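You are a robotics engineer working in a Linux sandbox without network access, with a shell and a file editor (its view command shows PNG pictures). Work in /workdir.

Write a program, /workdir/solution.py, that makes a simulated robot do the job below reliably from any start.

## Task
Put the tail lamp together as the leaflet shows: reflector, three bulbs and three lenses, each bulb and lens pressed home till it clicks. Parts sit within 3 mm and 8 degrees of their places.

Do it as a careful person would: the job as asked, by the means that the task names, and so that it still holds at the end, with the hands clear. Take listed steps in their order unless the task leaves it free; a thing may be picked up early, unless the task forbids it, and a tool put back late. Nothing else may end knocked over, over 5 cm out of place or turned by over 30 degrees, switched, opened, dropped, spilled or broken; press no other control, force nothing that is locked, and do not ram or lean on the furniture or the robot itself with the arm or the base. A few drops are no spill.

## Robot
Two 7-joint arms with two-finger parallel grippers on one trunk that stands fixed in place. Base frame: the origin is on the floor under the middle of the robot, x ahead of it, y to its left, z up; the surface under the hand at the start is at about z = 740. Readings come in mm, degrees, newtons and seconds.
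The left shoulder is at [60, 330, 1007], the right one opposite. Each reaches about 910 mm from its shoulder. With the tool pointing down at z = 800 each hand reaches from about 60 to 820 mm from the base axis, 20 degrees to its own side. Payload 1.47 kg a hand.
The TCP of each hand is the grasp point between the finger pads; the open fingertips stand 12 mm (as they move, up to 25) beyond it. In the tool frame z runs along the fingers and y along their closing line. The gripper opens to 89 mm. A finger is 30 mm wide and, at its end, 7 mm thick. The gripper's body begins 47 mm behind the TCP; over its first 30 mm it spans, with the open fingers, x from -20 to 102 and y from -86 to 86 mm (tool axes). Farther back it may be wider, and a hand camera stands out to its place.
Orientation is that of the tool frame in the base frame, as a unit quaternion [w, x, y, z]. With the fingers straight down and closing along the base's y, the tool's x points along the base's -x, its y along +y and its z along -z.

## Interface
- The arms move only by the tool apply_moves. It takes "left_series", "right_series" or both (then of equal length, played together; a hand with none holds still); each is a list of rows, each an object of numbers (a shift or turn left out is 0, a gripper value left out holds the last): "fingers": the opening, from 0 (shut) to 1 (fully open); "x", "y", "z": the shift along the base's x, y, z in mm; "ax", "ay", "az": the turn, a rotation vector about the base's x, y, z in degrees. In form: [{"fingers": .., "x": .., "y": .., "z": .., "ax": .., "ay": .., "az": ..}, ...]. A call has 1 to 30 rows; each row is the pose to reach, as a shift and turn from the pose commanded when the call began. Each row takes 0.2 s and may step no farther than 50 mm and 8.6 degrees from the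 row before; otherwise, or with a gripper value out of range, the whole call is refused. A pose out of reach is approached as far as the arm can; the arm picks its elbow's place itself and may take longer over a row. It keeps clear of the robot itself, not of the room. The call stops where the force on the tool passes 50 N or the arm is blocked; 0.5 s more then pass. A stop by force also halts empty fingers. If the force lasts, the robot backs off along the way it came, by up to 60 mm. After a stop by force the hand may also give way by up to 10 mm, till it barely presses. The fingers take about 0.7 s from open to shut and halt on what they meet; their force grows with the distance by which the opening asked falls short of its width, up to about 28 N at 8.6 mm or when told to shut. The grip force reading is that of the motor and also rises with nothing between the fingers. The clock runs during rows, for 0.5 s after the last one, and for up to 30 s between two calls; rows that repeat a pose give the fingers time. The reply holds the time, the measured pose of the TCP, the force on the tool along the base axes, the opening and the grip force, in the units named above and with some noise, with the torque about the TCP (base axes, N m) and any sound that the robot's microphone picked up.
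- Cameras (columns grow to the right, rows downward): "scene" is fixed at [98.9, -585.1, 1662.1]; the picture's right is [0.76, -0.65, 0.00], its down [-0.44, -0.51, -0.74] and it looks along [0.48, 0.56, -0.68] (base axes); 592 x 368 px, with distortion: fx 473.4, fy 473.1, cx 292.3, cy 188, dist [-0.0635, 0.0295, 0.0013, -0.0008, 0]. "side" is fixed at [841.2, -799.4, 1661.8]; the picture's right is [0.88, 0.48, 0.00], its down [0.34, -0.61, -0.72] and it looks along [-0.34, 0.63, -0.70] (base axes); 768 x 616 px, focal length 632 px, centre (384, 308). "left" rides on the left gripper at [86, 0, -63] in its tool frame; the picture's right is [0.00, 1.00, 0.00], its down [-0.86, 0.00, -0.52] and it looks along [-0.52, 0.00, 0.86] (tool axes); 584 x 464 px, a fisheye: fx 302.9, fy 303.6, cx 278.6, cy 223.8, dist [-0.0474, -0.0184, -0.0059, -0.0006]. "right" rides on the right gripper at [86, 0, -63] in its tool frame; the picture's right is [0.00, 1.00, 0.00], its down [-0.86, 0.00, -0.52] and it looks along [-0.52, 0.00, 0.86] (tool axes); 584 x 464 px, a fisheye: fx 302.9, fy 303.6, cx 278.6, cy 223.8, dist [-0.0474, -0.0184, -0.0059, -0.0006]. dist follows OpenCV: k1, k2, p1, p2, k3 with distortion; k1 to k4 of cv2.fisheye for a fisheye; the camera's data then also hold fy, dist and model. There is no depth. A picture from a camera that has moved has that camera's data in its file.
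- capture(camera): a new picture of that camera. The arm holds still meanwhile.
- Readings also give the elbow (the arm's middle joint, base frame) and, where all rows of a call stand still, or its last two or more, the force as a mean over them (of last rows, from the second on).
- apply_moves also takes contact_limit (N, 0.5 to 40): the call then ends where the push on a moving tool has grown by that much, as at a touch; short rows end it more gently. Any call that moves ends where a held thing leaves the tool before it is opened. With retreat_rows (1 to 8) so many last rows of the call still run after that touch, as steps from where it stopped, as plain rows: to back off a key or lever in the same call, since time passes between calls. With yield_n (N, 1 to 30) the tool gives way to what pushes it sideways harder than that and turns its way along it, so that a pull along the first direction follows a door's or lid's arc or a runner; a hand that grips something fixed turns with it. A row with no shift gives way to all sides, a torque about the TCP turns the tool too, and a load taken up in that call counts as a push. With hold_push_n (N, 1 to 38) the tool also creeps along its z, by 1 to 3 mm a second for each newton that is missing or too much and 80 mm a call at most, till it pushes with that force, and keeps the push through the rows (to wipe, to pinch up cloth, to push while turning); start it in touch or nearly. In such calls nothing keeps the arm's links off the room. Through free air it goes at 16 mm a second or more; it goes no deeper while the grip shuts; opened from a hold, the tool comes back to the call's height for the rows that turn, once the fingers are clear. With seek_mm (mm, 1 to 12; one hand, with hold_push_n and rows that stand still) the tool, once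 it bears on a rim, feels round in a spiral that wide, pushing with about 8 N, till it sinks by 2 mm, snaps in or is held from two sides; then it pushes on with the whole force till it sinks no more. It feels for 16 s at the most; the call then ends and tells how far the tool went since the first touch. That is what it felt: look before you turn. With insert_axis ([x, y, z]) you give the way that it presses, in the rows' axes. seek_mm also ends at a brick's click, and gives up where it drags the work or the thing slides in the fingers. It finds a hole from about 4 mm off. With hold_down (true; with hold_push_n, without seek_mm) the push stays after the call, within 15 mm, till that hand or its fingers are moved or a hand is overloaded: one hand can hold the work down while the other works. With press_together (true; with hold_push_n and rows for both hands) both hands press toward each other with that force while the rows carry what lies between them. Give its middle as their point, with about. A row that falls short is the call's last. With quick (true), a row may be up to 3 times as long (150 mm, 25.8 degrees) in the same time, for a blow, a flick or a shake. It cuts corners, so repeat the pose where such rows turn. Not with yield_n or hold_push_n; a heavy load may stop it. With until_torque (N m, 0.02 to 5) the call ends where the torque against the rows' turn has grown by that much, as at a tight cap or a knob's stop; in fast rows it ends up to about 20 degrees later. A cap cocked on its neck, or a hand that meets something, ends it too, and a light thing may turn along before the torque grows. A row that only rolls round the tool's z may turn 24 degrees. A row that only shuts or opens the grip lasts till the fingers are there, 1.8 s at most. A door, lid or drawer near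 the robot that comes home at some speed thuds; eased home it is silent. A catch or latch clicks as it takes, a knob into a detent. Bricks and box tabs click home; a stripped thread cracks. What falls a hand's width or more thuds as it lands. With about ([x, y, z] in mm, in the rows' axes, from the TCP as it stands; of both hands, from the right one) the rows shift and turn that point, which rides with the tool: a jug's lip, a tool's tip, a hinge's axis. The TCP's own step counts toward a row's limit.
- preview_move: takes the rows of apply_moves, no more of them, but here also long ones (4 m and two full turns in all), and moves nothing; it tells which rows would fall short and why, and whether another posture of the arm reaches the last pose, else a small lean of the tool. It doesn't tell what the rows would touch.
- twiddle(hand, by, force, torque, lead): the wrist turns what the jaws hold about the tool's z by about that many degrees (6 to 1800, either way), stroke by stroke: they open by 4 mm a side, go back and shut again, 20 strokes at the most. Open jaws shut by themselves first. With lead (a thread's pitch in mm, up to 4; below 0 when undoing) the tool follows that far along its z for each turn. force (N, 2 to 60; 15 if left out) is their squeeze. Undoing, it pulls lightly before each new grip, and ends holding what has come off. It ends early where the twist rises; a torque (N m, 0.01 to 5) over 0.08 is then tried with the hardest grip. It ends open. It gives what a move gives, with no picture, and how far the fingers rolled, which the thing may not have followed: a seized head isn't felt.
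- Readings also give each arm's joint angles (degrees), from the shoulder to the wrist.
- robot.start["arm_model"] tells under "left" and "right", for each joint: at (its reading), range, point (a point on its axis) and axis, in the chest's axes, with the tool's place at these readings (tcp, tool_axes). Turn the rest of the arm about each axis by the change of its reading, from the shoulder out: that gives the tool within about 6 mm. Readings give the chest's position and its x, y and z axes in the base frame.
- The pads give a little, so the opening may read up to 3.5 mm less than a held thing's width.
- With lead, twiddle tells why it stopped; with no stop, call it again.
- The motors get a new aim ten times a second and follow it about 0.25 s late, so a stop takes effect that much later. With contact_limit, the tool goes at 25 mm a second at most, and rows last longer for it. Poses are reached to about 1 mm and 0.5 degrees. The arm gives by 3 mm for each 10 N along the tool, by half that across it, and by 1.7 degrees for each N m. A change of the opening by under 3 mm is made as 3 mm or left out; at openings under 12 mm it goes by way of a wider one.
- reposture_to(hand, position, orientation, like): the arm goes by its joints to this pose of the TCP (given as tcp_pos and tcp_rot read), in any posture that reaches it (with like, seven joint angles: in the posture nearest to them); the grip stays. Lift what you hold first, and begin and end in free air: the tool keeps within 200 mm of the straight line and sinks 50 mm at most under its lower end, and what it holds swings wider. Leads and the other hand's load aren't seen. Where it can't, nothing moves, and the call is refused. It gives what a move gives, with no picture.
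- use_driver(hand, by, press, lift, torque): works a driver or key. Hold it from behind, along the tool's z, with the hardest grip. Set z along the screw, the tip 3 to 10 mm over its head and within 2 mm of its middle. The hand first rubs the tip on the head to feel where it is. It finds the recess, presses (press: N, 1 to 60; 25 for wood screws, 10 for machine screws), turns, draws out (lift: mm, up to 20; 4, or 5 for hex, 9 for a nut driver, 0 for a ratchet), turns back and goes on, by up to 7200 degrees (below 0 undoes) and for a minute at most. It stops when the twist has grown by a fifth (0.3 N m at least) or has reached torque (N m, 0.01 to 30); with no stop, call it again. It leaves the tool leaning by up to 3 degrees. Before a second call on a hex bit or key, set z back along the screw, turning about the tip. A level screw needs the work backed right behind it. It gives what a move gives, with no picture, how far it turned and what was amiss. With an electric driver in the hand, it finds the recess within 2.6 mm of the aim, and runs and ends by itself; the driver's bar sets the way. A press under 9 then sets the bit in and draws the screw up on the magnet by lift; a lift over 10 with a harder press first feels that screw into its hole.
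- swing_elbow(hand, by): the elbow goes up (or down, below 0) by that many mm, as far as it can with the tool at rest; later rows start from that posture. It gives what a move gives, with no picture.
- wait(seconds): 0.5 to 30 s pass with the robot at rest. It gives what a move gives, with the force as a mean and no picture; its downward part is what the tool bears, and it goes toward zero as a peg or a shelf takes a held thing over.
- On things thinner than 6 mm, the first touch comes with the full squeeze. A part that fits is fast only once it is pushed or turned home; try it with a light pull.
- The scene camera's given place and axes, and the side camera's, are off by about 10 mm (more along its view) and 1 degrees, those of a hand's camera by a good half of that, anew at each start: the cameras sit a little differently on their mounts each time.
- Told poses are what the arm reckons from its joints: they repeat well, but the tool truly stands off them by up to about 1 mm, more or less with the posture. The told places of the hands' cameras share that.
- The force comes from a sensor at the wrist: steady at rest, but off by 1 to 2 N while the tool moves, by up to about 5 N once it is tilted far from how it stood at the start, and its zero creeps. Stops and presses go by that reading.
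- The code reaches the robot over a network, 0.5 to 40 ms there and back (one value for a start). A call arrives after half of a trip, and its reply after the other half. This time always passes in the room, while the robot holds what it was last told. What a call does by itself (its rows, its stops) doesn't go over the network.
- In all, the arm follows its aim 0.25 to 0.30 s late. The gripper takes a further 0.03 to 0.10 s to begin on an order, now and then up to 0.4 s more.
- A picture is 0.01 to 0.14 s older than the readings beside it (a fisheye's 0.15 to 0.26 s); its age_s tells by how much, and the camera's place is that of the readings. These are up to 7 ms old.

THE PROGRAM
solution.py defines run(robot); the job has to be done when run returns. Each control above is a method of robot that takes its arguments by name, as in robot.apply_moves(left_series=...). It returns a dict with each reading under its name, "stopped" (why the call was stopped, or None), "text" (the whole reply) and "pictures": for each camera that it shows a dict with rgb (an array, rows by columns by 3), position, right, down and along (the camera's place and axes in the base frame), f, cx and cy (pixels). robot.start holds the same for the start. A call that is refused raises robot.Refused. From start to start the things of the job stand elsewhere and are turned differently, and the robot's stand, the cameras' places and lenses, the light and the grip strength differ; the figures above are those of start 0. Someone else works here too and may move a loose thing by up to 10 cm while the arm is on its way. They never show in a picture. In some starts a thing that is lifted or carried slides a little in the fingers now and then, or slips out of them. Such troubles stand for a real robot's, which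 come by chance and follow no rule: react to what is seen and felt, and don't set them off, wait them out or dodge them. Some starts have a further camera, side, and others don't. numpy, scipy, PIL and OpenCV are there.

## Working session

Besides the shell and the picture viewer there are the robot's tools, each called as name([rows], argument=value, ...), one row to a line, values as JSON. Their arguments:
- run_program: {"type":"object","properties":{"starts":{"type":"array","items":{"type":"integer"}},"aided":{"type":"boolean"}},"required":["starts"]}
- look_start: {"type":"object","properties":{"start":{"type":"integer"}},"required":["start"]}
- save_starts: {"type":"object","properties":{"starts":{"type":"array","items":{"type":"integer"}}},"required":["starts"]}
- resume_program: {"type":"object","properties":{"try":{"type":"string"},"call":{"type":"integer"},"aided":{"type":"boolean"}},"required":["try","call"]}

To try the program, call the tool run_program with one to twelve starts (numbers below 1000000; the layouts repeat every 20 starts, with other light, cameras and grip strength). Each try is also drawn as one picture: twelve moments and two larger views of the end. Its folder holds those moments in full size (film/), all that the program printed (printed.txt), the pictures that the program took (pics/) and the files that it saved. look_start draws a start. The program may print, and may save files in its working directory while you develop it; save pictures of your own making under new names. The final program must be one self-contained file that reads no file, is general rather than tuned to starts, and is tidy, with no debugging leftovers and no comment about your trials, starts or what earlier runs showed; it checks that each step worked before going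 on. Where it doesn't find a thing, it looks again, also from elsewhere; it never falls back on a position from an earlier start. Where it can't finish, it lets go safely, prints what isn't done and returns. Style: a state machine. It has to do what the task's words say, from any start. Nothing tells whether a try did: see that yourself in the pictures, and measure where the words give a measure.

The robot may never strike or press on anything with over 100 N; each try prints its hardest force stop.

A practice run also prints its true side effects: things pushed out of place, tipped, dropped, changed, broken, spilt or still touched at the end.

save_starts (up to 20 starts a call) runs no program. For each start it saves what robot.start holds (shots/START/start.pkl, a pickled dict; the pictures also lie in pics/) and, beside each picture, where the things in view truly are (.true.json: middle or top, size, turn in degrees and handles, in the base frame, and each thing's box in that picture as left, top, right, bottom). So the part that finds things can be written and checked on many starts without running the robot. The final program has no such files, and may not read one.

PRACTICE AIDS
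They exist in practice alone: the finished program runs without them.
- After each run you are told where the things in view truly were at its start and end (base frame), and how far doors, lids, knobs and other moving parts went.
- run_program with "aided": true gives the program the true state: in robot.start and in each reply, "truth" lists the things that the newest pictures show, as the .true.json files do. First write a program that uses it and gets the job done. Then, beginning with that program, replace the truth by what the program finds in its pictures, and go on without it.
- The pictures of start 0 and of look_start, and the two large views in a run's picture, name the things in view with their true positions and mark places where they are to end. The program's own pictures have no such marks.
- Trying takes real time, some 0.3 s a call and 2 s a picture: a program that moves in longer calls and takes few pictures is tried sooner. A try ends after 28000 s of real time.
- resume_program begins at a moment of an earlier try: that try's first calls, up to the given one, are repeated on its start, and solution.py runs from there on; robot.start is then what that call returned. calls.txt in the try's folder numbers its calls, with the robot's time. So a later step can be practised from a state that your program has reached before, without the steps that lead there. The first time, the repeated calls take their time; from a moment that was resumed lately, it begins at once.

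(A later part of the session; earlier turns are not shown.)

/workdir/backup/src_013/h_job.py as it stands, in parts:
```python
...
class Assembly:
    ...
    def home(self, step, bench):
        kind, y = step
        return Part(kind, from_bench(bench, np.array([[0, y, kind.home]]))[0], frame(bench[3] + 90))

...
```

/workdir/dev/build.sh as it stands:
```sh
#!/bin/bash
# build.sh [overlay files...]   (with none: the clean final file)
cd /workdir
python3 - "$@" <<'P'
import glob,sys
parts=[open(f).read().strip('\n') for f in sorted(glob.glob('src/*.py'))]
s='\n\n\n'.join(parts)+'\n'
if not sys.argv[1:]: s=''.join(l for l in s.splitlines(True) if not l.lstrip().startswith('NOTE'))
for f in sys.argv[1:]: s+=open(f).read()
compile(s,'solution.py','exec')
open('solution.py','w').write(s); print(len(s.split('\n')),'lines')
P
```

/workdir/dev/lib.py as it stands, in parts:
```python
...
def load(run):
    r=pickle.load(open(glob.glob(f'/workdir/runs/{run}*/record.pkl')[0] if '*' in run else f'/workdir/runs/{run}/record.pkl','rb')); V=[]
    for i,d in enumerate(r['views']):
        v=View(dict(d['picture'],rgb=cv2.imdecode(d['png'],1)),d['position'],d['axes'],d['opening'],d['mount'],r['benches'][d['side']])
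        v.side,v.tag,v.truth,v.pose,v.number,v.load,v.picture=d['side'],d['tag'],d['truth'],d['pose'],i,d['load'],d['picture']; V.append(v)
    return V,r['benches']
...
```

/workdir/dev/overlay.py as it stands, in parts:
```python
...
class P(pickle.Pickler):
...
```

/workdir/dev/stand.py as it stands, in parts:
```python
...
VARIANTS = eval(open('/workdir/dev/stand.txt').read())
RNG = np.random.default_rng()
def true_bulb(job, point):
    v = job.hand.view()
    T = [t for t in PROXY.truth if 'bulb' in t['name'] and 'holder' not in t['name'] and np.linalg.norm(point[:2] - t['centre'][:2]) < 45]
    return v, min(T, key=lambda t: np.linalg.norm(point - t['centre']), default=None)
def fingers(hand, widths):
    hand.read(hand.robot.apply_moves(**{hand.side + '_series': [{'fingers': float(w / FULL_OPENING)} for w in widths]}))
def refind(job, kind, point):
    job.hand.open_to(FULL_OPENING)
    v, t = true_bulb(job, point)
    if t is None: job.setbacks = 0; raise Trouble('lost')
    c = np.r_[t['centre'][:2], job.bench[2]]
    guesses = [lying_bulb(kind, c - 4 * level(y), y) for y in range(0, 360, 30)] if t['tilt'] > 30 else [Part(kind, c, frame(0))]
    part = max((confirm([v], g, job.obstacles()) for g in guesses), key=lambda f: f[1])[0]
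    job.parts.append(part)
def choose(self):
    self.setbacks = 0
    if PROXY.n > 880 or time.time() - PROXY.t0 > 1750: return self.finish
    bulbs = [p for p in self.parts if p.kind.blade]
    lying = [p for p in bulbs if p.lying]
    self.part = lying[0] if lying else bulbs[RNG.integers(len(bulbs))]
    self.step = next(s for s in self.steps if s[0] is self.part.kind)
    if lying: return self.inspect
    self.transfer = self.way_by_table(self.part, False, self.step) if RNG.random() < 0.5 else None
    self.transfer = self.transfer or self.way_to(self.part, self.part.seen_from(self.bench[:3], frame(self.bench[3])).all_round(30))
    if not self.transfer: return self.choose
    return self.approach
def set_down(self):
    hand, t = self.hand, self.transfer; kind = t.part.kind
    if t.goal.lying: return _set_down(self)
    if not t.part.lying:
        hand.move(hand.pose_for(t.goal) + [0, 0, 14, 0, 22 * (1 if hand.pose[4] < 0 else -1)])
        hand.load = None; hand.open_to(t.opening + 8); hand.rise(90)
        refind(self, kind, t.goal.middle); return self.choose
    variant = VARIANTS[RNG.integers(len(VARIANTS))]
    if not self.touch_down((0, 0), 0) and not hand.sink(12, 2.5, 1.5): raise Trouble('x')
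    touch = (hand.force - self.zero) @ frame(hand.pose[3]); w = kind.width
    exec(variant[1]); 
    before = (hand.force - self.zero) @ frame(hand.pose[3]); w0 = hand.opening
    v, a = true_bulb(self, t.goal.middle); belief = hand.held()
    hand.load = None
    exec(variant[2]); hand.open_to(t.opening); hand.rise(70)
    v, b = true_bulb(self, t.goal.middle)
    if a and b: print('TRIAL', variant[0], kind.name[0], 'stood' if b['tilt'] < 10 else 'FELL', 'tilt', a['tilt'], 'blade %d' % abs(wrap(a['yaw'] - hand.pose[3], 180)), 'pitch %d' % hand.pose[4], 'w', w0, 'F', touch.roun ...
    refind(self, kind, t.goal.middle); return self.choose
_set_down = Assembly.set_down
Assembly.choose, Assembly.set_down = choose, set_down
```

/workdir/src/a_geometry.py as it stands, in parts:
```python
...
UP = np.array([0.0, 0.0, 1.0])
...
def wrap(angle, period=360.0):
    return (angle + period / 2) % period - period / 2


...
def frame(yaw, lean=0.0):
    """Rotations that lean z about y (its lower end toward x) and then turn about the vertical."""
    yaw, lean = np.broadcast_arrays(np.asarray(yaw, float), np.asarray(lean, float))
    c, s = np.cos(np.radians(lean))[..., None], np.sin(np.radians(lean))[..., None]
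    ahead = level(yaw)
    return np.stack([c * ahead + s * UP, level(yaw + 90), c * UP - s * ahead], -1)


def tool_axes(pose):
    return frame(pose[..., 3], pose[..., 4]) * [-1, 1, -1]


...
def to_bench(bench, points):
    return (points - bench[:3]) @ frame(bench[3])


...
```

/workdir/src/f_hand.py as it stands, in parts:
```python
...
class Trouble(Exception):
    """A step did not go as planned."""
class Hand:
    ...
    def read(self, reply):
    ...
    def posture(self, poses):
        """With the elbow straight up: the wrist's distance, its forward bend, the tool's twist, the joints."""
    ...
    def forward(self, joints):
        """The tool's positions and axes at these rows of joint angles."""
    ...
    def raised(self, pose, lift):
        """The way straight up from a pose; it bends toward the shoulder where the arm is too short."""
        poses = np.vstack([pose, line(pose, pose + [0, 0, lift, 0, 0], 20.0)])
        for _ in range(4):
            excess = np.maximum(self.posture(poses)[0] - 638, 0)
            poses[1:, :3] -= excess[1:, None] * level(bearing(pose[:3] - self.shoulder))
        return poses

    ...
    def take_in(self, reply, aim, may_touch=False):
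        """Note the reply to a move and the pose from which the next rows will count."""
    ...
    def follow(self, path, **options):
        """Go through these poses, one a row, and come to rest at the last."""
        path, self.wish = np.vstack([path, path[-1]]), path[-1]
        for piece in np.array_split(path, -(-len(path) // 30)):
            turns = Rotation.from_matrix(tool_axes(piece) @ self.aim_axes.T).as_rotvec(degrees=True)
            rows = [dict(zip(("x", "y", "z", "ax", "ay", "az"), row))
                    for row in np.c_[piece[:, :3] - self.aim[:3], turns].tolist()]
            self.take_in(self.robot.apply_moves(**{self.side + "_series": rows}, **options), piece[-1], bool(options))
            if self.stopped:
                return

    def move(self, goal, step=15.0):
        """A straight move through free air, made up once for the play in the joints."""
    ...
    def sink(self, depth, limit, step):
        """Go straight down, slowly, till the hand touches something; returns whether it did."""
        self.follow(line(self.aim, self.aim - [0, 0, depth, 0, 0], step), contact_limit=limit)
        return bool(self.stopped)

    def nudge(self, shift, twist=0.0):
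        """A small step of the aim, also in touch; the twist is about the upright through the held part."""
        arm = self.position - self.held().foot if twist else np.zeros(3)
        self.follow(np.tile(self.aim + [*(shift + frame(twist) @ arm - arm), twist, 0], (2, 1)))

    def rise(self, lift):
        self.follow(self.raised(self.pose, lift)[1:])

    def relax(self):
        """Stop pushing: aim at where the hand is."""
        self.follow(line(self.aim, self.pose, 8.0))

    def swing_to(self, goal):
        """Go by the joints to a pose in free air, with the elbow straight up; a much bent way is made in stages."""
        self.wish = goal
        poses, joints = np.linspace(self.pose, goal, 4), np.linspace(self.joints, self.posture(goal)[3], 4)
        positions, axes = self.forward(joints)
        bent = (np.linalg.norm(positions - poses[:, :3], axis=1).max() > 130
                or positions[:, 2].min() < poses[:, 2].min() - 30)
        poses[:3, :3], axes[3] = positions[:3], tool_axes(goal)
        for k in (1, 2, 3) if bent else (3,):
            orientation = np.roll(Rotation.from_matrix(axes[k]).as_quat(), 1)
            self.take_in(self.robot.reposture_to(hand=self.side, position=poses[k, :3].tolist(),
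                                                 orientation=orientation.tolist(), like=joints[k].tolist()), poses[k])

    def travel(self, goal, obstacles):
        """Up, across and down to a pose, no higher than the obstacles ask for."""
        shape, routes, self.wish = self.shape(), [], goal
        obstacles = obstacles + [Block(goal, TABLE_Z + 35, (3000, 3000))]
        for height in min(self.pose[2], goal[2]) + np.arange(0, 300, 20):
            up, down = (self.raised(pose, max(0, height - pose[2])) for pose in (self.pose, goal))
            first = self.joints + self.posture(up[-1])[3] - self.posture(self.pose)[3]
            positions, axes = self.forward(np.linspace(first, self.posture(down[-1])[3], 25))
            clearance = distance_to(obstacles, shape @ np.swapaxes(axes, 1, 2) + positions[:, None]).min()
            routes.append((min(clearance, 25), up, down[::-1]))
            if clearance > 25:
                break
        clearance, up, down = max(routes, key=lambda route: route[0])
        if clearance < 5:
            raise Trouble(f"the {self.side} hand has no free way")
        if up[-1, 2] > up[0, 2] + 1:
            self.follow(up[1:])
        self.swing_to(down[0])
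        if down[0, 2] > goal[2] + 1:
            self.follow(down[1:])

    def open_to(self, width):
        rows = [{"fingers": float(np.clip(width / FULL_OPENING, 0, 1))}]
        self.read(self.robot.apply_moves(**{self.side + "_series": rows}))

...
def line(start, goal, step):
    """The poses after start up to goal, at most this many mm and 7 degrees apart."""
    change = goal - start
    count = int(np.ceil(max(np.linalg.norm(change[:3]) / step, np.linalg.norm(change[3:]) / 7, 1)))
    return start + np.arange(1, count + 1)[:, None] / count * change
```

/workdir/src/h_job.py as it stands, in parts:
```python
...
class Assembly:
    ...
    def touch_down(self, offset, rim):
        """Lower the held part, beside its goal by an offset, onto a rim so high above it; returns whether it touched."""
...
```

run_program(starts=[0,2,3,5,6,8,9,10], aided=true)

```text
start 0: the program ran to its end; ended at 218 s after 146 calls; force stops 0; side effects: none; picture: runs/023_start0/film.png
truly, at the start (base frame, mm): reflector bowl middle [594.0, 38.0, 748.0], turned -175.0 degrees; stop lamp bulb middle [656.0, -214.0, 758.0], turned 91.0 degrees; tail lamp lens middle [686.0, 278.0, 765.0], turned 72.0 degrees; indicator bulb middle [548.0, 71.0, 755.0], turned 94.0 degrees; indicator bulb middle [701.0, -158.0, 755.0], turned 4.0 degrees; indicator lens middle [771.0, -104.0, 765.0], turned 17.0 degrees; indicator lens middle [780.0, -236.0, 765.0], turned 130.0 degrees; bulb holder middle [585.0, -120.0, 748.0], turned -90.0 degrees
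truly, at the end (base frame, mm): reflector bowl middle [594.0, 38.0, 748.0], turned -175.0 degrees; stop lamp bulb middle [629.0, -212.0, 750.0], turned 92.0 degrees; tail lamp lens middle [686.0, 278.0, 765.0], turned 72.0 degrees; indicator bulb middle [530.0, 73.0, 747.0], turned 93.0 degrees; indicator bulb middle [703.0, -145.0, 747.0], turned 3.0 degrees; indicator lens middle [771.0, -104.0, 765.0], turned 17.0 degrees; indicator lens middle [780.0, -236.0, 765.0], turned 130.0 degrees; bulb holder middle [585.0, -120.0, 748.0], turned -90.0 degrees; lamp leaflet middle [976.0, 22.0, 873.0], turned -103.0 degrees; flange nut middle [865.0, -435.0, 746.0], turned -90.0 degrees; bright drive sprocket middle [720.0, -515.0, 757.0], turned -90.0 degrees; sprocket board middle [720.0, -515.0, 747.0], turned -90.0 degrees; flange nut middle [865.0, -493.0, 746.0], turned -90.0 degrees; door middle [51.0, 572.0, 999.0], turned to 0.0 degrees (shut 0.0, open 100.0); flange nut middle [865.0, -551.0, 746.0], turned -90.0 degrees
truly, parts that move: door turns from 0 (shut) to 100 (open) degrees: 0 at the start, 0 to 0 on the way, 0 at the end
Not done: the reflector isn't fitted.
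Not done: the stop bulb isn't fitted.
Not done: the indicator bulb isn't fitted.
Not done: the indicator bulb isn't fitted.
Not done: the tail lens isn't fitted.
Not done: the indicator lens isn't fitted.
Not done: the indicator lens isn't fitted.
calls 146 views 32 real 280

start 2: the program ran to its end; ended at 224 s after 171 calls; force stops 0; side effects: none; picture: runs/023_start2/film.png
truly, at the start (base frame, mm): reflector bowl middle [711.0, 257.0, 748.0], turned 87.0 degrees; stop lamp bulb middle [773.0, -60.0, 758.0], turned 178.0 degrees; tail lamp lens middle [636.0, 359.0, 765.0], turned -69.0 degrees; indicator bulb middle [640.0, -138.0, 755.0], turned -159.0 degrees; indicator bulb middle [538.0, -145.0, 755.0], turned -156.0 degrees; indicator lens middle [752.0, -177.0, 765.0], turned -48.0 degrees; indicator lens middle [568.0, 133.0, 765.0], turned -126.0 degrees; bright drive sprocket middle [720.0, -515.0, 757.0], turned -90.0 degrees; sprocket board middle [720.0, -515.0, 747.0], turned -90.0 degrees
truly, at the end (base frame, mm): reflector bowl middle [711.0, 257.0, 748.0], turned 87.0 degrees; stop lamp bulb middle [770.0, -85.0, 750.0], turned 180.0 degrees; tail lamp lens middle [636.0, 359.0, 765.0], turned -69.0 degrees; indicator bulb middle [646.0, -156.0, 747.0], turned -156.0 degrees; indicator bulb middle [540.0, -159.0, 747.0], turned -157.0 degrees; indicator lens middle [752.0, -177.0, 765.0], turned -48.0 degrees; indicator lens middle [568.0, 133.0, 765.0], turned -126.0 degrees; bulb holder middle [585.0, -120.0, 748.0], turned -90.0 degrees; lamp leaflet middle [945.0, -25.0, 873.0], turned -103.0 degrees; flange nut middle [865.0, -435.0, 746.0], turned -90.0 degrees; bright drive sprocket middle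 [720.0, -515.0, 757.0], turned -90.0 degrees; sprocket board middle [720.0, -515.0, 747.0], turned -90.0 degrees; flange nut middle [865.0, -493.0, 746.0], turned -90.0 degrees; door middle [51.0, 572.0, 999.0], turned to 0.0 degrees (shut 0.0, open 100.0)
truly, parts that move: door turns from 0 (shut) to 100 (open) degrees: 0 at the start, 0 to 0 on the way, 0 at the end
Not done: the reflector isn't fitted.
Not done: the stop bulb isn't fitted.
Not done: the indicator bulb isn't fitted.
Not done: the indicator bulb isn't fitted.
Not done: the tail lens isn't fitted.
Not done: the indicator lens isn't fitted.
Not done: the indicator lens isn't fitted.
calls 171 views 35 real 267

start 3: the program ran to its end; ended at 246 s after 156 calls; force stops 0; side effects: none; picture: runs/023_start3/film.png
truly, at the start (base frame, mm): reflector bowl middle [339.0, 554.0, 748.0], turned -17.0 degrees; stop lamp bulb middle [435.0, 427.0, 758.0], turned 50.0 degrees; tail lamp lens middle [248.0, 710.0, 765.0], turned -28.0 degrees; indicator bulb middle [662.0, 453.0, 755.0], turned 82.0 degrees; indicator bulb middle [406.0, 394.0, 755.0], turned 152.0 degrees; indicator lens middle [815.0, 434.0, 765.0], turned 133.0 degrees; indicator lens middle [671.0, 305.0, 765.0], turned -84.0 degrees; lamp leaflet middle [654.0, 707.0, 873.0], turned -37.0 degrees; bulb holder middle [569.0, 258.0, 748.0], turned -45.0 degrees
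truly, at the end (base frame, mm): reflector bowl middle [339.0, 554.0, 748.0], turned -17.0 degrees; stop lamp bulb middle [459.0, 371.0, 750.0], turned 54.0 degrees; tail lamp lens middle [248.0, 710.0, 765.0], turned -28.0 degrees; indicator bulb middle [646.0, 457.0, 747.0], turned 84.0 degrees; indicator bulb middle [391.0, 382.0, 747.0], turned 153.0 degrees; indicator lens middle [815.0, 434.0, 765.0], turned 133.0 degrees; indicator lens middle [671.0, 305.0, 765.0], turned -84.0 degrees; bulb holder middle [569.0, 258.0, 748.0], turned -45.0 degrees; lamp leaflet middle [654.0, 707.0, 873.0], turned -37.0 degrees; flange nut middle [990.0, 234.0, 746.0], turned -45.0 degrees
reach: the stop bulb is no longer where it was
Not done: the reflector isn't fitted.
Not done: the stop bulb isn't fitted.
Not done: the indicator bulb isn't fitted.
Not done: the indicator bulb isn't fitted.
Not done: the tail lens isn't fitted.
Not done: the indicator lens isn't fitted.
Not done: the indicator lens isn't fitted.
calls 156 views 35 real 296

start 5: the program ran to its end; ended at 247 s after 182 calls; force stops 0; side effects: none; picture: runs/023_start5/film.png
truly, at the start (base frame, mm): reflector bowl middle [693.0, 270.0, 748.0], turned 151.0 degrees; stop lamp bulb middle [600.0, 8.0, 758.0], turned -51.0 degrees; tail lamp lens middle [606.0, 280.0, 765.0], turned 88.0 degrees; indicator bulb middle [797.0, -89.0, 755.0], turned -155.0 degrees; indicator bulb middle [740.0, -216.0, 755.0], turned 178.0 degrees; indicator lens middle [608.0, 64.0, 765.0], turned -86.0 degrees; indicator lens middle [679.0, -194.0, 765.0], turned -163.0 degrees; distance tube middle [660.0, -855.0, 762.0], turned -90.0 degrees; bright drive sprocket middle [720.0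, -515.0, 757.0], turned -90.0 degrees; sprocket board middle [720.0, -515.0, 747.0], turned -90.0 degrees; bulb holder middle [585.0, -120.0, 748.0], turned -90.0 degrees
truly, at the end (base frame, mm): reflector bowl middle [693.0, 270.0, 748.0], turned 151.0 degrees; stop lamp bulb middle [621.0, 21.0, 750.0], turned -48.0 degrees; tail lamp lens middle [606.0, 280.0, 765.0], turned 88.0 degrees; indicator bulb middle [802.0, -104.0, 747.0], turned -155.0 degrees; indicator bulb middle [738.0, -233.0, 747.0], turned 179.0 degrees; indicator lens middle [608.0, 64.0, 765.0], turned -86.0 degrees; indicator lens middle [679.0, -194.0, 765.0], turned -163.0 degrees; bulb holder middle [585.0, -120.0, 748.0], turned -90.0 degrees; flange nut middle [865.0, -435.0, 746.0], turned -90.0 degrees; bright drive sprocket middle [720.0, -515.0, 757.0], turned -90.0 degrees; sprocket board middle [720.0, -515.0, 747.0], turned -90.0 degrees; flange nut middle [865.0, -493.0, 746.0], turned -90.0 degrees; lamp leaflet middle [952.0, 50.0, 873.0], turned -98.0 degrees; flange nut middle [865.0, -551.0, 746.0], turned -90.0 degrees; door middle [51.0, 572.0, 999.0], turned to 0.0 degrees (shut 0.0, open 100.0)
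truly, parts that move: door turns from 0 (shut) to 100 (open) degrees: 0 at the start, 0 to 0 on the way, 0 at the end
Not done: the reflector isn't fitted.
Not done: the stop bulb isn't fitted.
Not done: the indicator bulb isn't fitted.
Not done: the indicator bulb isn't fitted.
Not done: the tail lens isn't fitted.
Not done: the indicator lens isn't fitted.
Not done: the indicator lens isn't fitted.
calls 182 views 36 real 313

start 6: the program ran to its end; ended at 253 s after 187 calls; force stops 0; side effects: none; picture: runs/023_start6/film.png
truly, at the start (base frame, mm): reflector bowl middle [592.0, 116.0, 748.0], turned -53.0 degrees; stop lamp bulb middle [660.0, -197.0, 758.0], turned 62.0 degrees; tail lamp lens middle [707.0, 308.0, 765.0], turned 59.0 degrees; indicator bulb middle [548.0, -16.0, 755.0], turned -109.0 degrees; indicator bulb middle [659.0, -153.0, 755.0], turned 20.0 degrees; indicator lens middle [730.0, -168.0, 765.0], turned 10.0 degrees; indicator lens middle [767.0, -45.0, 765.0], turned -28.0 degrees; bulb holder middle [585.0, -120.0, 748.0], turned -90.0 degrees
truly, at the end (base frame, mm): reflector bowl middle [592.0, 116.0, 748.0], turned -53.0 degrees; stop lamp bulb middle [684.0, -205.0, 750.0], turned 62.0 degrees; tail lamp lens middle [707.0, 308.0, 765.0], turned 59.0 degrees; indicator bulb middle [559.0, -24.0, 747.0], turned -108.0 degrees; indicator bulb middle [667.0, -167.0, 747.0], turned 20.0 degrees; indicator lens middle [730.0, -168.0, 765.0], turned 10.0 degrees; indicator lens middle [767.0, -45.0, 765.0], turned -28.0 degrees; bulb holder middle [585.0, -120.0, 748.0], turned -90.0 degrees; flange nut middle [865.0, -435.0, 746.0], turned -90.0 degrees; bright drive sprocket middle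 [720.0, -515.0, 757.0], turned -90.0 degrees; sprocket board middle [720.0, -515.0, 747.0], turned -90.0 degrees; lamp leaflet middle [940.0, 132.0, 873.0], turned -82.0 degrees; flange nut middle [865.0, -493.0, 746.0], turned -90.0 degrees; door middle [51.0, 572.0, 999.0], turned to 0.0 degrees (shut 0.0, open 100.0)
truly, parts that move: door turns from 0 (shut) to 100 (open) degrees: 0 at the start, 0 to 0 on the way, 0 at the end
Not done: the reflector isn't fitted.
Not done: the stop bulb isn't fitted.
Not done: the indicator bulb isn't fitted.
Not done: the indicator bulb isn't fitted.
Not done: the tail lens isn't fitted.
Not done: the indicator lens isn't fitted.
Not done: the indicator lens isn't fitted.
calls 187 views 37 real 307

start 8: the program ran to its end; ended at 295 s after 186 calls; force stops 0; side effects: none; picture: runs/023_start8/film.png
truly, at the start (base frame, mm): reflector bowl middle [771.0, 274.0, 748.0], turned 161.0 degrees; stop lamp bulb middle [594.0, 65.0, 758.0], turned 132.0 degrees; tail lamp lens middle [664.0, 276.0, 765.0], turned 135.0 degrees; indicator bulb middle [764.0, -91.0, 755.0], turned -124.0 degrees; indicator bulb middle [750.0, -239.0, 755.0], turned 3.0 degrees; indicator lens middle [602.0, -263.0, 765.0], turned -15.0 degrees; indicator lens middle [721.0, -176.0, 765.0], turned 8.0 degrees; bulb holder middle [585.0, -120.0, 748.0], turned -90.0 degrees
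truly, at the end (base frame, mm): reflector bowl middle [771.0, 274.0, 748.0], turned 161.0 degrees; stop lamp bulb middle [610.0, 134.0, 750.0], turned -6.0 degrees; tail lamp lens middle [664.0, 276.0, 765.0], turned 135.0 degrees; indicator bulb middle [773.0, -102.0, 747.0], turned -125.0 degrees; indicator bulb middle [752.0, -224.0, 747.0], turned 1.0 degrees; indicator lens middle [602.0, -263.0, 765.0], turned -15.0 degrees; indicator lens middle [721.0, -176.0, 765.0], turned 8.0 degrees; bulb holder middle [585.0, -120.0, 748.0], turned -90.0 degrees; flange nut middle [865.0, -435.0, 746.0], turned -90.0 degrees; bright drive sprocket middle [720.0, -515.0, 757.0], turned -90.0 degrees; sprocket board middle [720.0, -515.0, 747.0], turned -90.0 degrees; flange nut middle [865.0, -493.0, 746.0], turned -90.0 degrees; flange nut middle [865.0, -551.0, 746.0], turned -90.0 degrees; lamp leaflet middle [974.0, 87.0, 873.0], turned -89.0 degrees; door middle [51.0, 572.0, 999.0], turned to 0.0 degrees (shut 0.0, open 100.0)
truly, parts that move: door turns from 0 (shut) to 100 (open) degrees: 0 at the start, 0 to 0 on the way, 0 at the end
reach: the stop bulb is no longer where it was
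Not done: the reflector isn't fitted.
Not done: the stop bulb isn't fitted.
Not done: the indicator bulb isn't fitted.
Not done: the indicator bulb isn't fitted.
Not done: the tail lens isn't fitted.
Not done: the indicator lens isn't fitted.
Not done: the indicator lens isn't fitted.
calls 186 views 42 real 358

start 9: the program ran to its end; ended at 243 s after 173 calls; force stops 0; side effects: none; picture: runs/023_start9/film.png
truly, at the start (base frame, mm): reflector bowl middle [752.0, 344.0, 748.0], turned 158.0 degrees; stop lamp bulb middle [581.0, 325.0, 758.0], turned 171.0 degrees; tail lamp lens middle [609.0, 423.0, 765.0], turned 31.0 degrees; indicator bulb middle [567.0, 91.0, 755.0], turned 33.0 degrees; indicator bulb middle [653.0, -117.0, 755.0], turned -144.0 degrees; indicator lens middle [774.0, 226.0, 765.0], turned 149.0 degrees; indicator lens middle [584.0, 195.0, 765.0], turned -84.0 degrees; bulb holder middle [585.0, -70.0, 748.0], turned -90.0 degrees
truly, at the end (base frame, mm): reflector bowl middle [752.0, 344.0, 748.0], turned 158.0 degrees; stop lamp bulb middle [574.0, 302.0, 750.0], turned 175.0 degrees; tail lamp lens middle [609.0, 423.0, 765.0], turned 31.0 degrees; indicator bulb middle [559.0, 106.0, 747.0], turned 34.0 degrees; indicator bulb middle [662.0, -131.0, 747.0], turned -142.0 degrees; indicator lens middle [774.0, 226.0, 765.0], turned 149.0 degrees; indicator lens middle [584.0, 195.0, 765.0], turned -84.0 degrees; bulb holder middle [585.0, -70.0, 748.0], turned -90.0 degrees; flange nut middle [865.0, -385.0, 746.0], turned -90.0 degrees; bright drive sprocket middle [720.0, -465.0, 757.0], turned -90.0 degrees; sprocket board middle [720.0, -465.0, 747.0], turned -90.0 degrees; flange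 nut middle [865.0, -443.0, 746.0], turned -90.0 degrees; lamp leaflet middle [962.0, 177.0, 873.0], turned -101.0 degrees
Not done: the reflector isn't fitted.
Not done: the stop bulb isn't fitted.
Not done: the indicator bulb isn't fitted.
Not done: the indicator bulb isn't fitted.
Not done: the tail lens isn't fitted.
Not done: the indicator lens isn't fitted.
Not done: the indicator lens isn't fitted.
calls 173 views 35 real 302

start 10: the program ran to its end; ended at 247 s after 185 calls; force stops 0; side effects: tl stop on the floor; picture: runs/023_start10/film.png
truly, at the start (base frame, mm): reflector bowl middle [635.0, 297.0, 748.0], turned -14.0 degrees; stop lamp bulb middle [524.0, -218.0, 758.0], turned -163.0 degrees; tail lamp lens middle [579.0, 123.0, 765.0], turned -161.0 degrees; indicator bulb middle [701.0, 233.0, 755.0], turned 112.0 degrees; indicator bulb middle [746.0, -188.0, 755.0], turned 39.0 degrees; indicator lens middle [778.0, -20.0, 765.0], turned 106.0 degrees; indicator lens middle [686.0, -166.0, 765.0], turned 17.0 degrees; distance tube middle [660.0, -855.0, 762.0], turned -90.0 degrees; bright drive sprocket middle [720.0, -515.0, 757.0], turned -90.0 degrees; sprocket board middle [720.0, -515.0, 747.0], turned -90.0 degrees
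truly, at the end (base frame, mm): reflector bowl middle [635.0, 297.0, 748.0], turned -14.0 degrees; stop lamp bulb middle [353.0, 149.0, 10.0], turned 92.0 degrees; tail lamp lens middle [579.0, 123.0, 765.0], turned -161.0 degrees; indicator bulb middle [687.0, 230.0, 747.0], turned 111.0 degrees; indicator bulb middle [737.0, -173.0, 747.0], turned 42.0 degrees; indicator lens middle [778.0, -20.0, 765.0], turned 106.0 degrees; indicator lens middle [686.0, -166.0, 765.0], turned 17.0 degrees; lamp leaflet middle [958.0, 90.0, 873.0], turned -100.0 degrees; bulb holder middle [585.0, -120.0, 748.0], turned -90.0 degrees; bright drive sprocket middle [720.0, -515.0, 757.0], turned -90.0 degrees; sprocket board middle [720.0, -515.0, 747.0], turned -90.0 degrees
truly, parts that move: door turns from 0 (shut) to 100 (open) degrees: 0 at the start, 0 to 0 on the way, 0 at the end
Not done: the reflector isn't fitted.
Not done: the stop bulb isn't fitted.
Not done: the indicator bulb isn't fitted.
Not done: the indicator bulb isn't fitted.
Not done: the tail lens isn't fitted.
Not done: the indicator lens isn't fitted.
Not done: the indicator lens isn't fitted.
calls 185 views 36 real 302
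```

```bash
cd /workdir && cat runs/023_*/trials.txt | sort
```

```text
TIP hover40 i pitch -33 0.0(F0.0 g1.1) 0.6(F0.0 g0.2) 1.4(F-0.2 g0.7)X
TIP hover40 i pitch -33 0.0(F0.3 g0.8) 0.7(F-0.2 g1.1) 1.4(F-0.2 g1.0) 2.1(F0.1 g1.0)X
TIP hover40 i pitch -34 0.0(F0.1 g0.8) 0.7(F0.0 g1.0)X
TIP hover40 i pitch -35 0.0(F0.3 g0.7)X
TIP hover40 i pitch -37 0.0(F-0.4 g1.1) -0.5(F-0.4 g0.8) -1.3(F0.2 g0.8) -2.2(F0.0 g0.9)X
TIP hover40 i pitch 31 0.0(F0.1 g0.9) -0.6(F0.0 g0.9) -1.2(F0.1 g0.8) -2.0(F0.0 g1.1) -3.2(F0.1 g1.0)X
TIP hover40 i pitch 33 0.0(F0.2 g0.8) -0.7(F-0.1 g0.7) -1.4(F-0.1 g1.1)X
TIP hover40 i pitch 34 0.0(F-0.1 g1.2)X
TIP hover40 s pitch 36 0.0(F-0.3 g1.0) 0.5(F0.2 g1.1) 1.5(F0.0 g1.0) 2.1(F-0.1 g0.7)X
TIP press40 i pitch -35 0.0(F2.7 g-0.2)X
TIP press40 i pitch -39 -0.1(F1.8 g0.0) 0.4(F2.2 g-0.2) 1.1(F2.4 g-0.4)X
TIP press40 i pitch 24 0.0(F2.4 g-0.2)X
TIP touch0 i pitch -4 0.0(F0.4 g-0.2)X
TIP touch0 i pitch 0 0.0(F0.1 g-0.1)X
TIP touch0 i pitch 0 0.0(F0.5 g-0.3)X
TIP touch0 s pitch -25 0.0(F0.5 g-0.4) -0.5(F-0.1 g0.0)X
TIP touch0 s pitch 0 0.0(F-0.2 g-0.2)X
TIP touch0 s pitch 0 0.0(F0.7 g-0.2)X
TIP touch0 s pitch 1 0.0(F0.1 g-0.5) 0.7(F0.3 g0.3) 1.4(F0.5 g-0.1)X
TIP touch0 s pitch 2 0.0(F0.7 g-0.2) 0.5(F0.5 g0.1) 1.6(F0.3 g-0.2) 2.1(F0.5 g0.0)X
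TIP touch40 i pitch -31 0.0(F0.5 g0.0) 0.7(F-0.2 g-0.1) 1.3(F0.5 g-0.5) 2.3(F0.3 g-0.3) 2.9(F0.2 g0.2)X
TIP touch40 i pitch -33 0.0(F0.2 g-0.1) 0.7(F0.4 g0.0) 1.3(F0.3 g0.0)X
```

```bash
cd /workdir && grep -B22 -m1 ">> recover 212" runs/022_start6/log.txt | grep plan; grep -B30 ">> recover" runs/022_start2/log.txt | grep -m1 -A30 "plan" | cut -c1-170 | grep "plan\|carry\|recover"; grep -h "plan stop" -A60 runs/023_start10/log.txt | grep "plan\|capture\|sight\|grip" | head -12| cut -c1-170; cat runs/023_start10/trials.txt; python3 - <<'E'
import pickle
r=pickle.load(open('/workdir/runs/023_start10/record.pkl','rb'))
last=None
for i,v in enumerate(r['views']):
    for t in v['truth'] or []:
        if t['name']=='stop lamp bulb' and t['centre']!=last: print(i,v['tag'],t['centre'],t.get('tilt')); last=t['centre']
print(r['start']['arm_model']['left']['range'])
E
```

```text
   # plan stop bulb left [602.69 337.25 770.24  55.04  30.  ] [589.91 222.13 768.13 240.   -63.59] 32.0 16.86 False
   # plan indicator bulb left [573.05  32.87 770.92  31.2   30.  ] [568.09  19.44 768.7  240.   -61.49] 26.8 23.71 False
>> carry 333
334 484.0 travel/carry l [572.7  33.1 851.9] F [-0.5  0.2 -0.2] M [-0.04 -0.1  -0.03] w 14.4 j [ 36  25   2 108 -44  43 -80] 
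>> recover 334
TIP hover40 s pitch 36 0.0(F-0.3 g1.0) 0.5(F0.2 g1.1) 1.5(F0.0 g1.0) 2.1(F-0.1 g0.7)X
TIP hover40 i pitch -33 0.0(F0.0 g1.1) 0.6(F0.0 g0.2) 1.4(F-0.2 g0.7)X
TIP touch0 i pitch 0 0.0(F0.1 g-0.1)X
0 find_lamp/advance/_adv/run [524.0, -218.0, 758.0] 0
23 true_bulb/carry/advance/_adv [523.0, -219.0, 758.0] 0
25 true_bulb/carry/advance/_adv [353.0, 149.0, 10.0] 93
[[-175.0, 175.0], [-116.0, 118.0], [-175.0, 175.0], [-3.0, 181.0], [-175.0, 175.0], [-95.0, 178.0], [-175.0, 175.0]]
```

View /workdir/start0/pics/000_side.png

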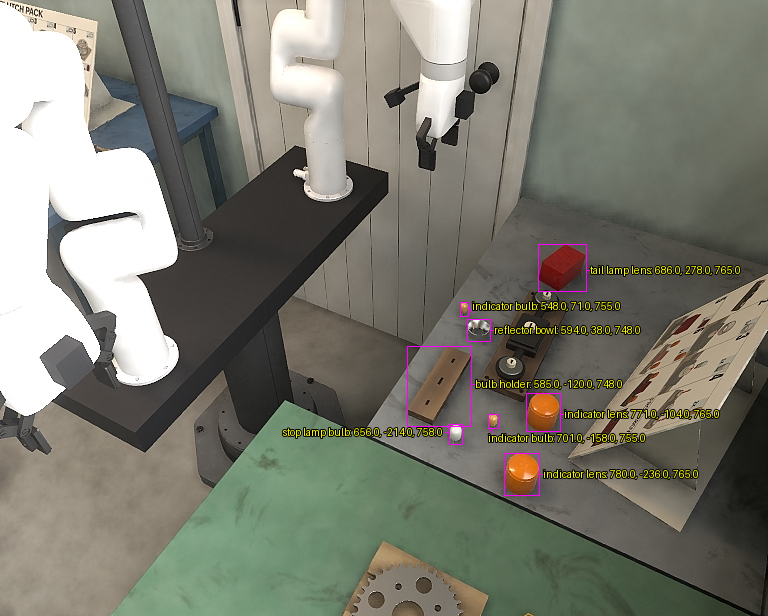

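```bash
cd /workdir && cat > dev/hook.py <<'E'

def ON_RESUME(job, state):
    hand = job.hand; hand.rise(80)
    goal = hand.raised(job.transfer.place, 22)[-1]; goal[2] = hand.pose[2]
    joints = np.linspace(hand.joints, hand.posture(goal)[3], 7); P, A = hand.forward(joints)
    print(hand.pose, goal, hand.posture(goal)[:3]); print(np.c_[joints, P].round())
    for k in (6, 5, 4, 3, 2, 1):
        q = np.roll(Rotation.from_matrix(A[k]).as_quat(), 1)
        try:
            r = job.robot.reposture_to(hand=hand.side, position=P[k].tolist(), orientation=q.tolist(), like=joints[k].tolist())
            print(k, 'ok', r['left_joint angles'], r['left_tcp_pos']); break
        except job.robot.Refused as e: print(k, e)
    for k in range(k + 1, 7):
        q = np.roll(Rotation.from_matrix(A[k]).as_quat(), 1)
        try:
            r = job.robot.reposture_to(hand=hand.side, position=P[k].tolist(), orientation=q.tolist(), like=joints[k].tolist())
            print(k, 'ok', r['left_joint angles'], r['left_tcp_pos'])
        except job.robot.Refused as e: print(k, e)
    return None
E
echo "022_start6 211" > dev/resume.txt; dev/build.sh dev/overlay.py dev/stand.py dev/hook.py
```

```text
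1830 lines
```

resume_program(try="022_start6", call=211)

```text
start 6: the program ran to its end; ended at 349 s after 4 calls; force stops 0; side effects: tl stop is still touched; picture: runs/024_start6/film.png
truly, at the start (base frame, mm): reflector bowl middle [592.0, 116.0, 748.0], turned -53.0 degrees; stop lamp bulb middle [660.0, -197.0, 758.0], turned 62.0 degrees; tail lamp lens middle [707.0, 308.0, 765.0], turned 59.0 degrees; indicator bulb middle [548.0, -16.0, 755.0], turned -109.0 degrees; indicator bulb middle [659.0, -153.0, 755.0], turned 20.0 degrees; indicator lens middle [730.0, -168.0, 765.0], turned 10.0 degrees; indicator lens middle [767.0, -45.0, 765.0], turned -28.0 degrees; bulb holder middle [585.0, -120.0, 748.0], turned -90.0 degrees
truly, at the end (base frame, mm): reflector bowl middle [592.0, 116.0, 748.0], turned -53.0 degrees; stop lamp bulb middle [601.0, 242.0, 842.0], turned -49.0 degrees; tail lamp lens middle [707.0, 308.0, 765.0], turned 59.0 degrees; indicator bulb middle [548.0, -16.0, 755.0], turned -109.0 degrees; indicator bulb middle [659.0, -153.0, 755.0], turned 20.0 degrees; indicator lens middle [730.0, -168.0, 765.0], turned 10.0 degrees; indicator lens middle [767.0, -45.0, 765.0], turned -28.0 degrees; lamp leaflet middle [940.0, 132.0, 873.0], turned -82.0 degrees; bulb holder middle [585.0, -120.0, 748.0], turned -90.0 degrees; bright drive sprocket middle [720.0, -515.0, 757.0], turned -90.0 degrees; sprocket board middle [720.0, -515.0, 747.0], turned -90.0 degrees
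truly, parts that move: door turns from 0 (shut) to 100 (open) degrees: 0 at the start, 0 to 0 on the way, 0 at the end
[603.1  335.9  851.7   55.57  29.97] [589.91 222.13 851.7  240.   -63.59] (np.float64(464.0923070723221), np.float64(18.129321543994266), np.float64(319.3816023908944))
[[  4.  16.   2. 121. -48.  37. -80. 603. 336. 851.]
 [  9.  19.   2. 120. -52.  43. -44. 598. 317. 842.]
 [ 14.  21.   1. 118. -56.  49.  -7. 593. 300. 836.]
 [ 19.  23.   1. 117. -59.  54.  29. 591. 283. 835.]
 [ 23.  25.   1. 115. -63.  60.  66. 589. 265. 837.]
 [ 28.  28.   0. 114. -67.  66. 103. 589. 245. 843.]
 [ 33.  30.   0. 112. -71.  71. 139. 590. 222. 852.]]
6 it found no way there; nothing moved
5 ok [28.7, 27.6, -0.2, 113.6, -67.1, 65.3, 102.5] [589.8, 244.5, 843.1]
6 ok [35.2, 30.2, -2.6, 111.8, -70.0, 70.6, 139.1] [590.7, 222.5, 852.1]
calls 214 views 0 real 6
```

```bash
cd /workdir && python3 - <<'E'
p='src/f_hand.py'; s=open(p).read()
a=s.index('    def swing_to'); b=s.index('    def travel')
s=s[:a]+'''    def swing_to(self, goal):
        """Go by the joints to a pose in free air, with the elbow straight up; in stages where the arm won't at once."""
        self.wish = goal
        poses, joints = np.linspace(self.pose, goal, 4), np.linspace(self.joints, self.posture(goal)[3], 4)
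        positions, axes = self.forward(joints)
        poses[:3, :3], axes[3] = positions[:3], tool_axes(goal)

        def go_to(stage):
            orientation = np.roll(Rotation.from_matrix(axes[stage]).as_quat(), 1)
            self.take_in(self.robot.reposture_to(hand=self.side, position=poses[stage, :3].tolist(),
                                                 orientation=orientation.tolist(), like=joints[stage].tolist()), poses[stage])

        try:
            go_to(3)
        except self.robot.Refused:
            for stage in (1, 2, 3):
                go_to(stage)

'''+s[b:]
s=s.replace("path, self.wish = np.vstack([path, path[-1]]), path[-1]","path, self.wish = np.vstack([line(self.aim, path[0], 45.0), path[1:], path[-1]]), path[-1]")
open(p,'w').write(s)
p='dev/stand.py'; s=open(p).read()
a=s.index('def set_down'); b=s.index('_set_down = ')
s=s[:a]+'''def set_down(self):
    hand, t = self.hand, self.transfer; kind = t.part.kind; w = kind.width
    if t.goal.lying: return _set_down(self)
    for n in range(7):
        variant = VARIANTS[RNG.integers(len(VARIANTS))]
        if n:
            hand.move(home); hand.open_to(0); hand.load = load; hand.move(home + [0, 0, 4, 0, RNG.uniform(-0.7, 0.7) if n < 6 else 7])
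            self.zero = hand.force; hand.sink(8, 2.5, 1.5)
        elif not self.touch_down((0, 0), 0) and not hand.sink(12, 2.5, 1.5): raise Trouble('x')
        hand.relax(); home = hand.pose.copy(); ws = []
        exec(variant[1]); gap = hand.position[2] - home[2]
        load, hand.load = hand.load, None
        for widths in eval(variant[2]): fingers(hand, widths); ws.append(hand.opening)
        hand.open_to(t.opening)
        v, b = true_bulb(self, t.goal.middle)
        if b is None: hand.rise(70); v, b = true_bulb(self, t.goal.middle)
        if b and n < 6: print('TRIAL', variant[0], 'stood' if b['tilt'] < 10 else 'FELL', 'righted' if t.part.lying and n == 0 else 'again', kind.name[0], 'blade %d' % abs(wrap(b['yaw'] - hand.pose[3], 180)), 'pitch %d' % hand.pose[4], 'gap %.1f' % gap, np.round(np.array(ws) - w, 1), 'went', ((np.array(b['centre']) - t.goal.middle) @ frame(hand.pose[3])).round(), file=open('trials.txt', 'a'))
        if not b or b['tilt'] > 10 or hand.position[2] > home[2] + 30: break
    hand.rise(max(home[2] + 70 - hand.position[2], 5))
    refind(self, kind, t.goal.middle); return self.choose
'''+s[b:]
s=s.replace("if RNG.random() < 0.5 else None","if RNG.random() < 0.5 or to_bench(self.bench, self.part.foot)[0] < -120 else None")
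open(p,'w').write(s)
E
cat > dev/stand.txt <<'E'
[('half', 'hand.nudge(0.5 * UP)', '[]'),
 ('slow', 'hand.nudge(0.5 * UP)', '[np.r_[np.linspace(w - 5, w - 1, 4), np.linspace(w - 1, w + 1.5, 22)]]'),
 ('light', 'hand.nudge(0.5 * UP)', '[[w - 0.7] * 3, [w + 2.5] * 2]'),
 ('cage', 'hand.nudge(0.5 * UP)', '[[w + 0.4] * 6]'),
 ('two', 'hand.nudge(2 * UP)', '[]')]
E
dev/build.sh dev/overlay.py dev/stand.py
```

```text
1818 lines
```

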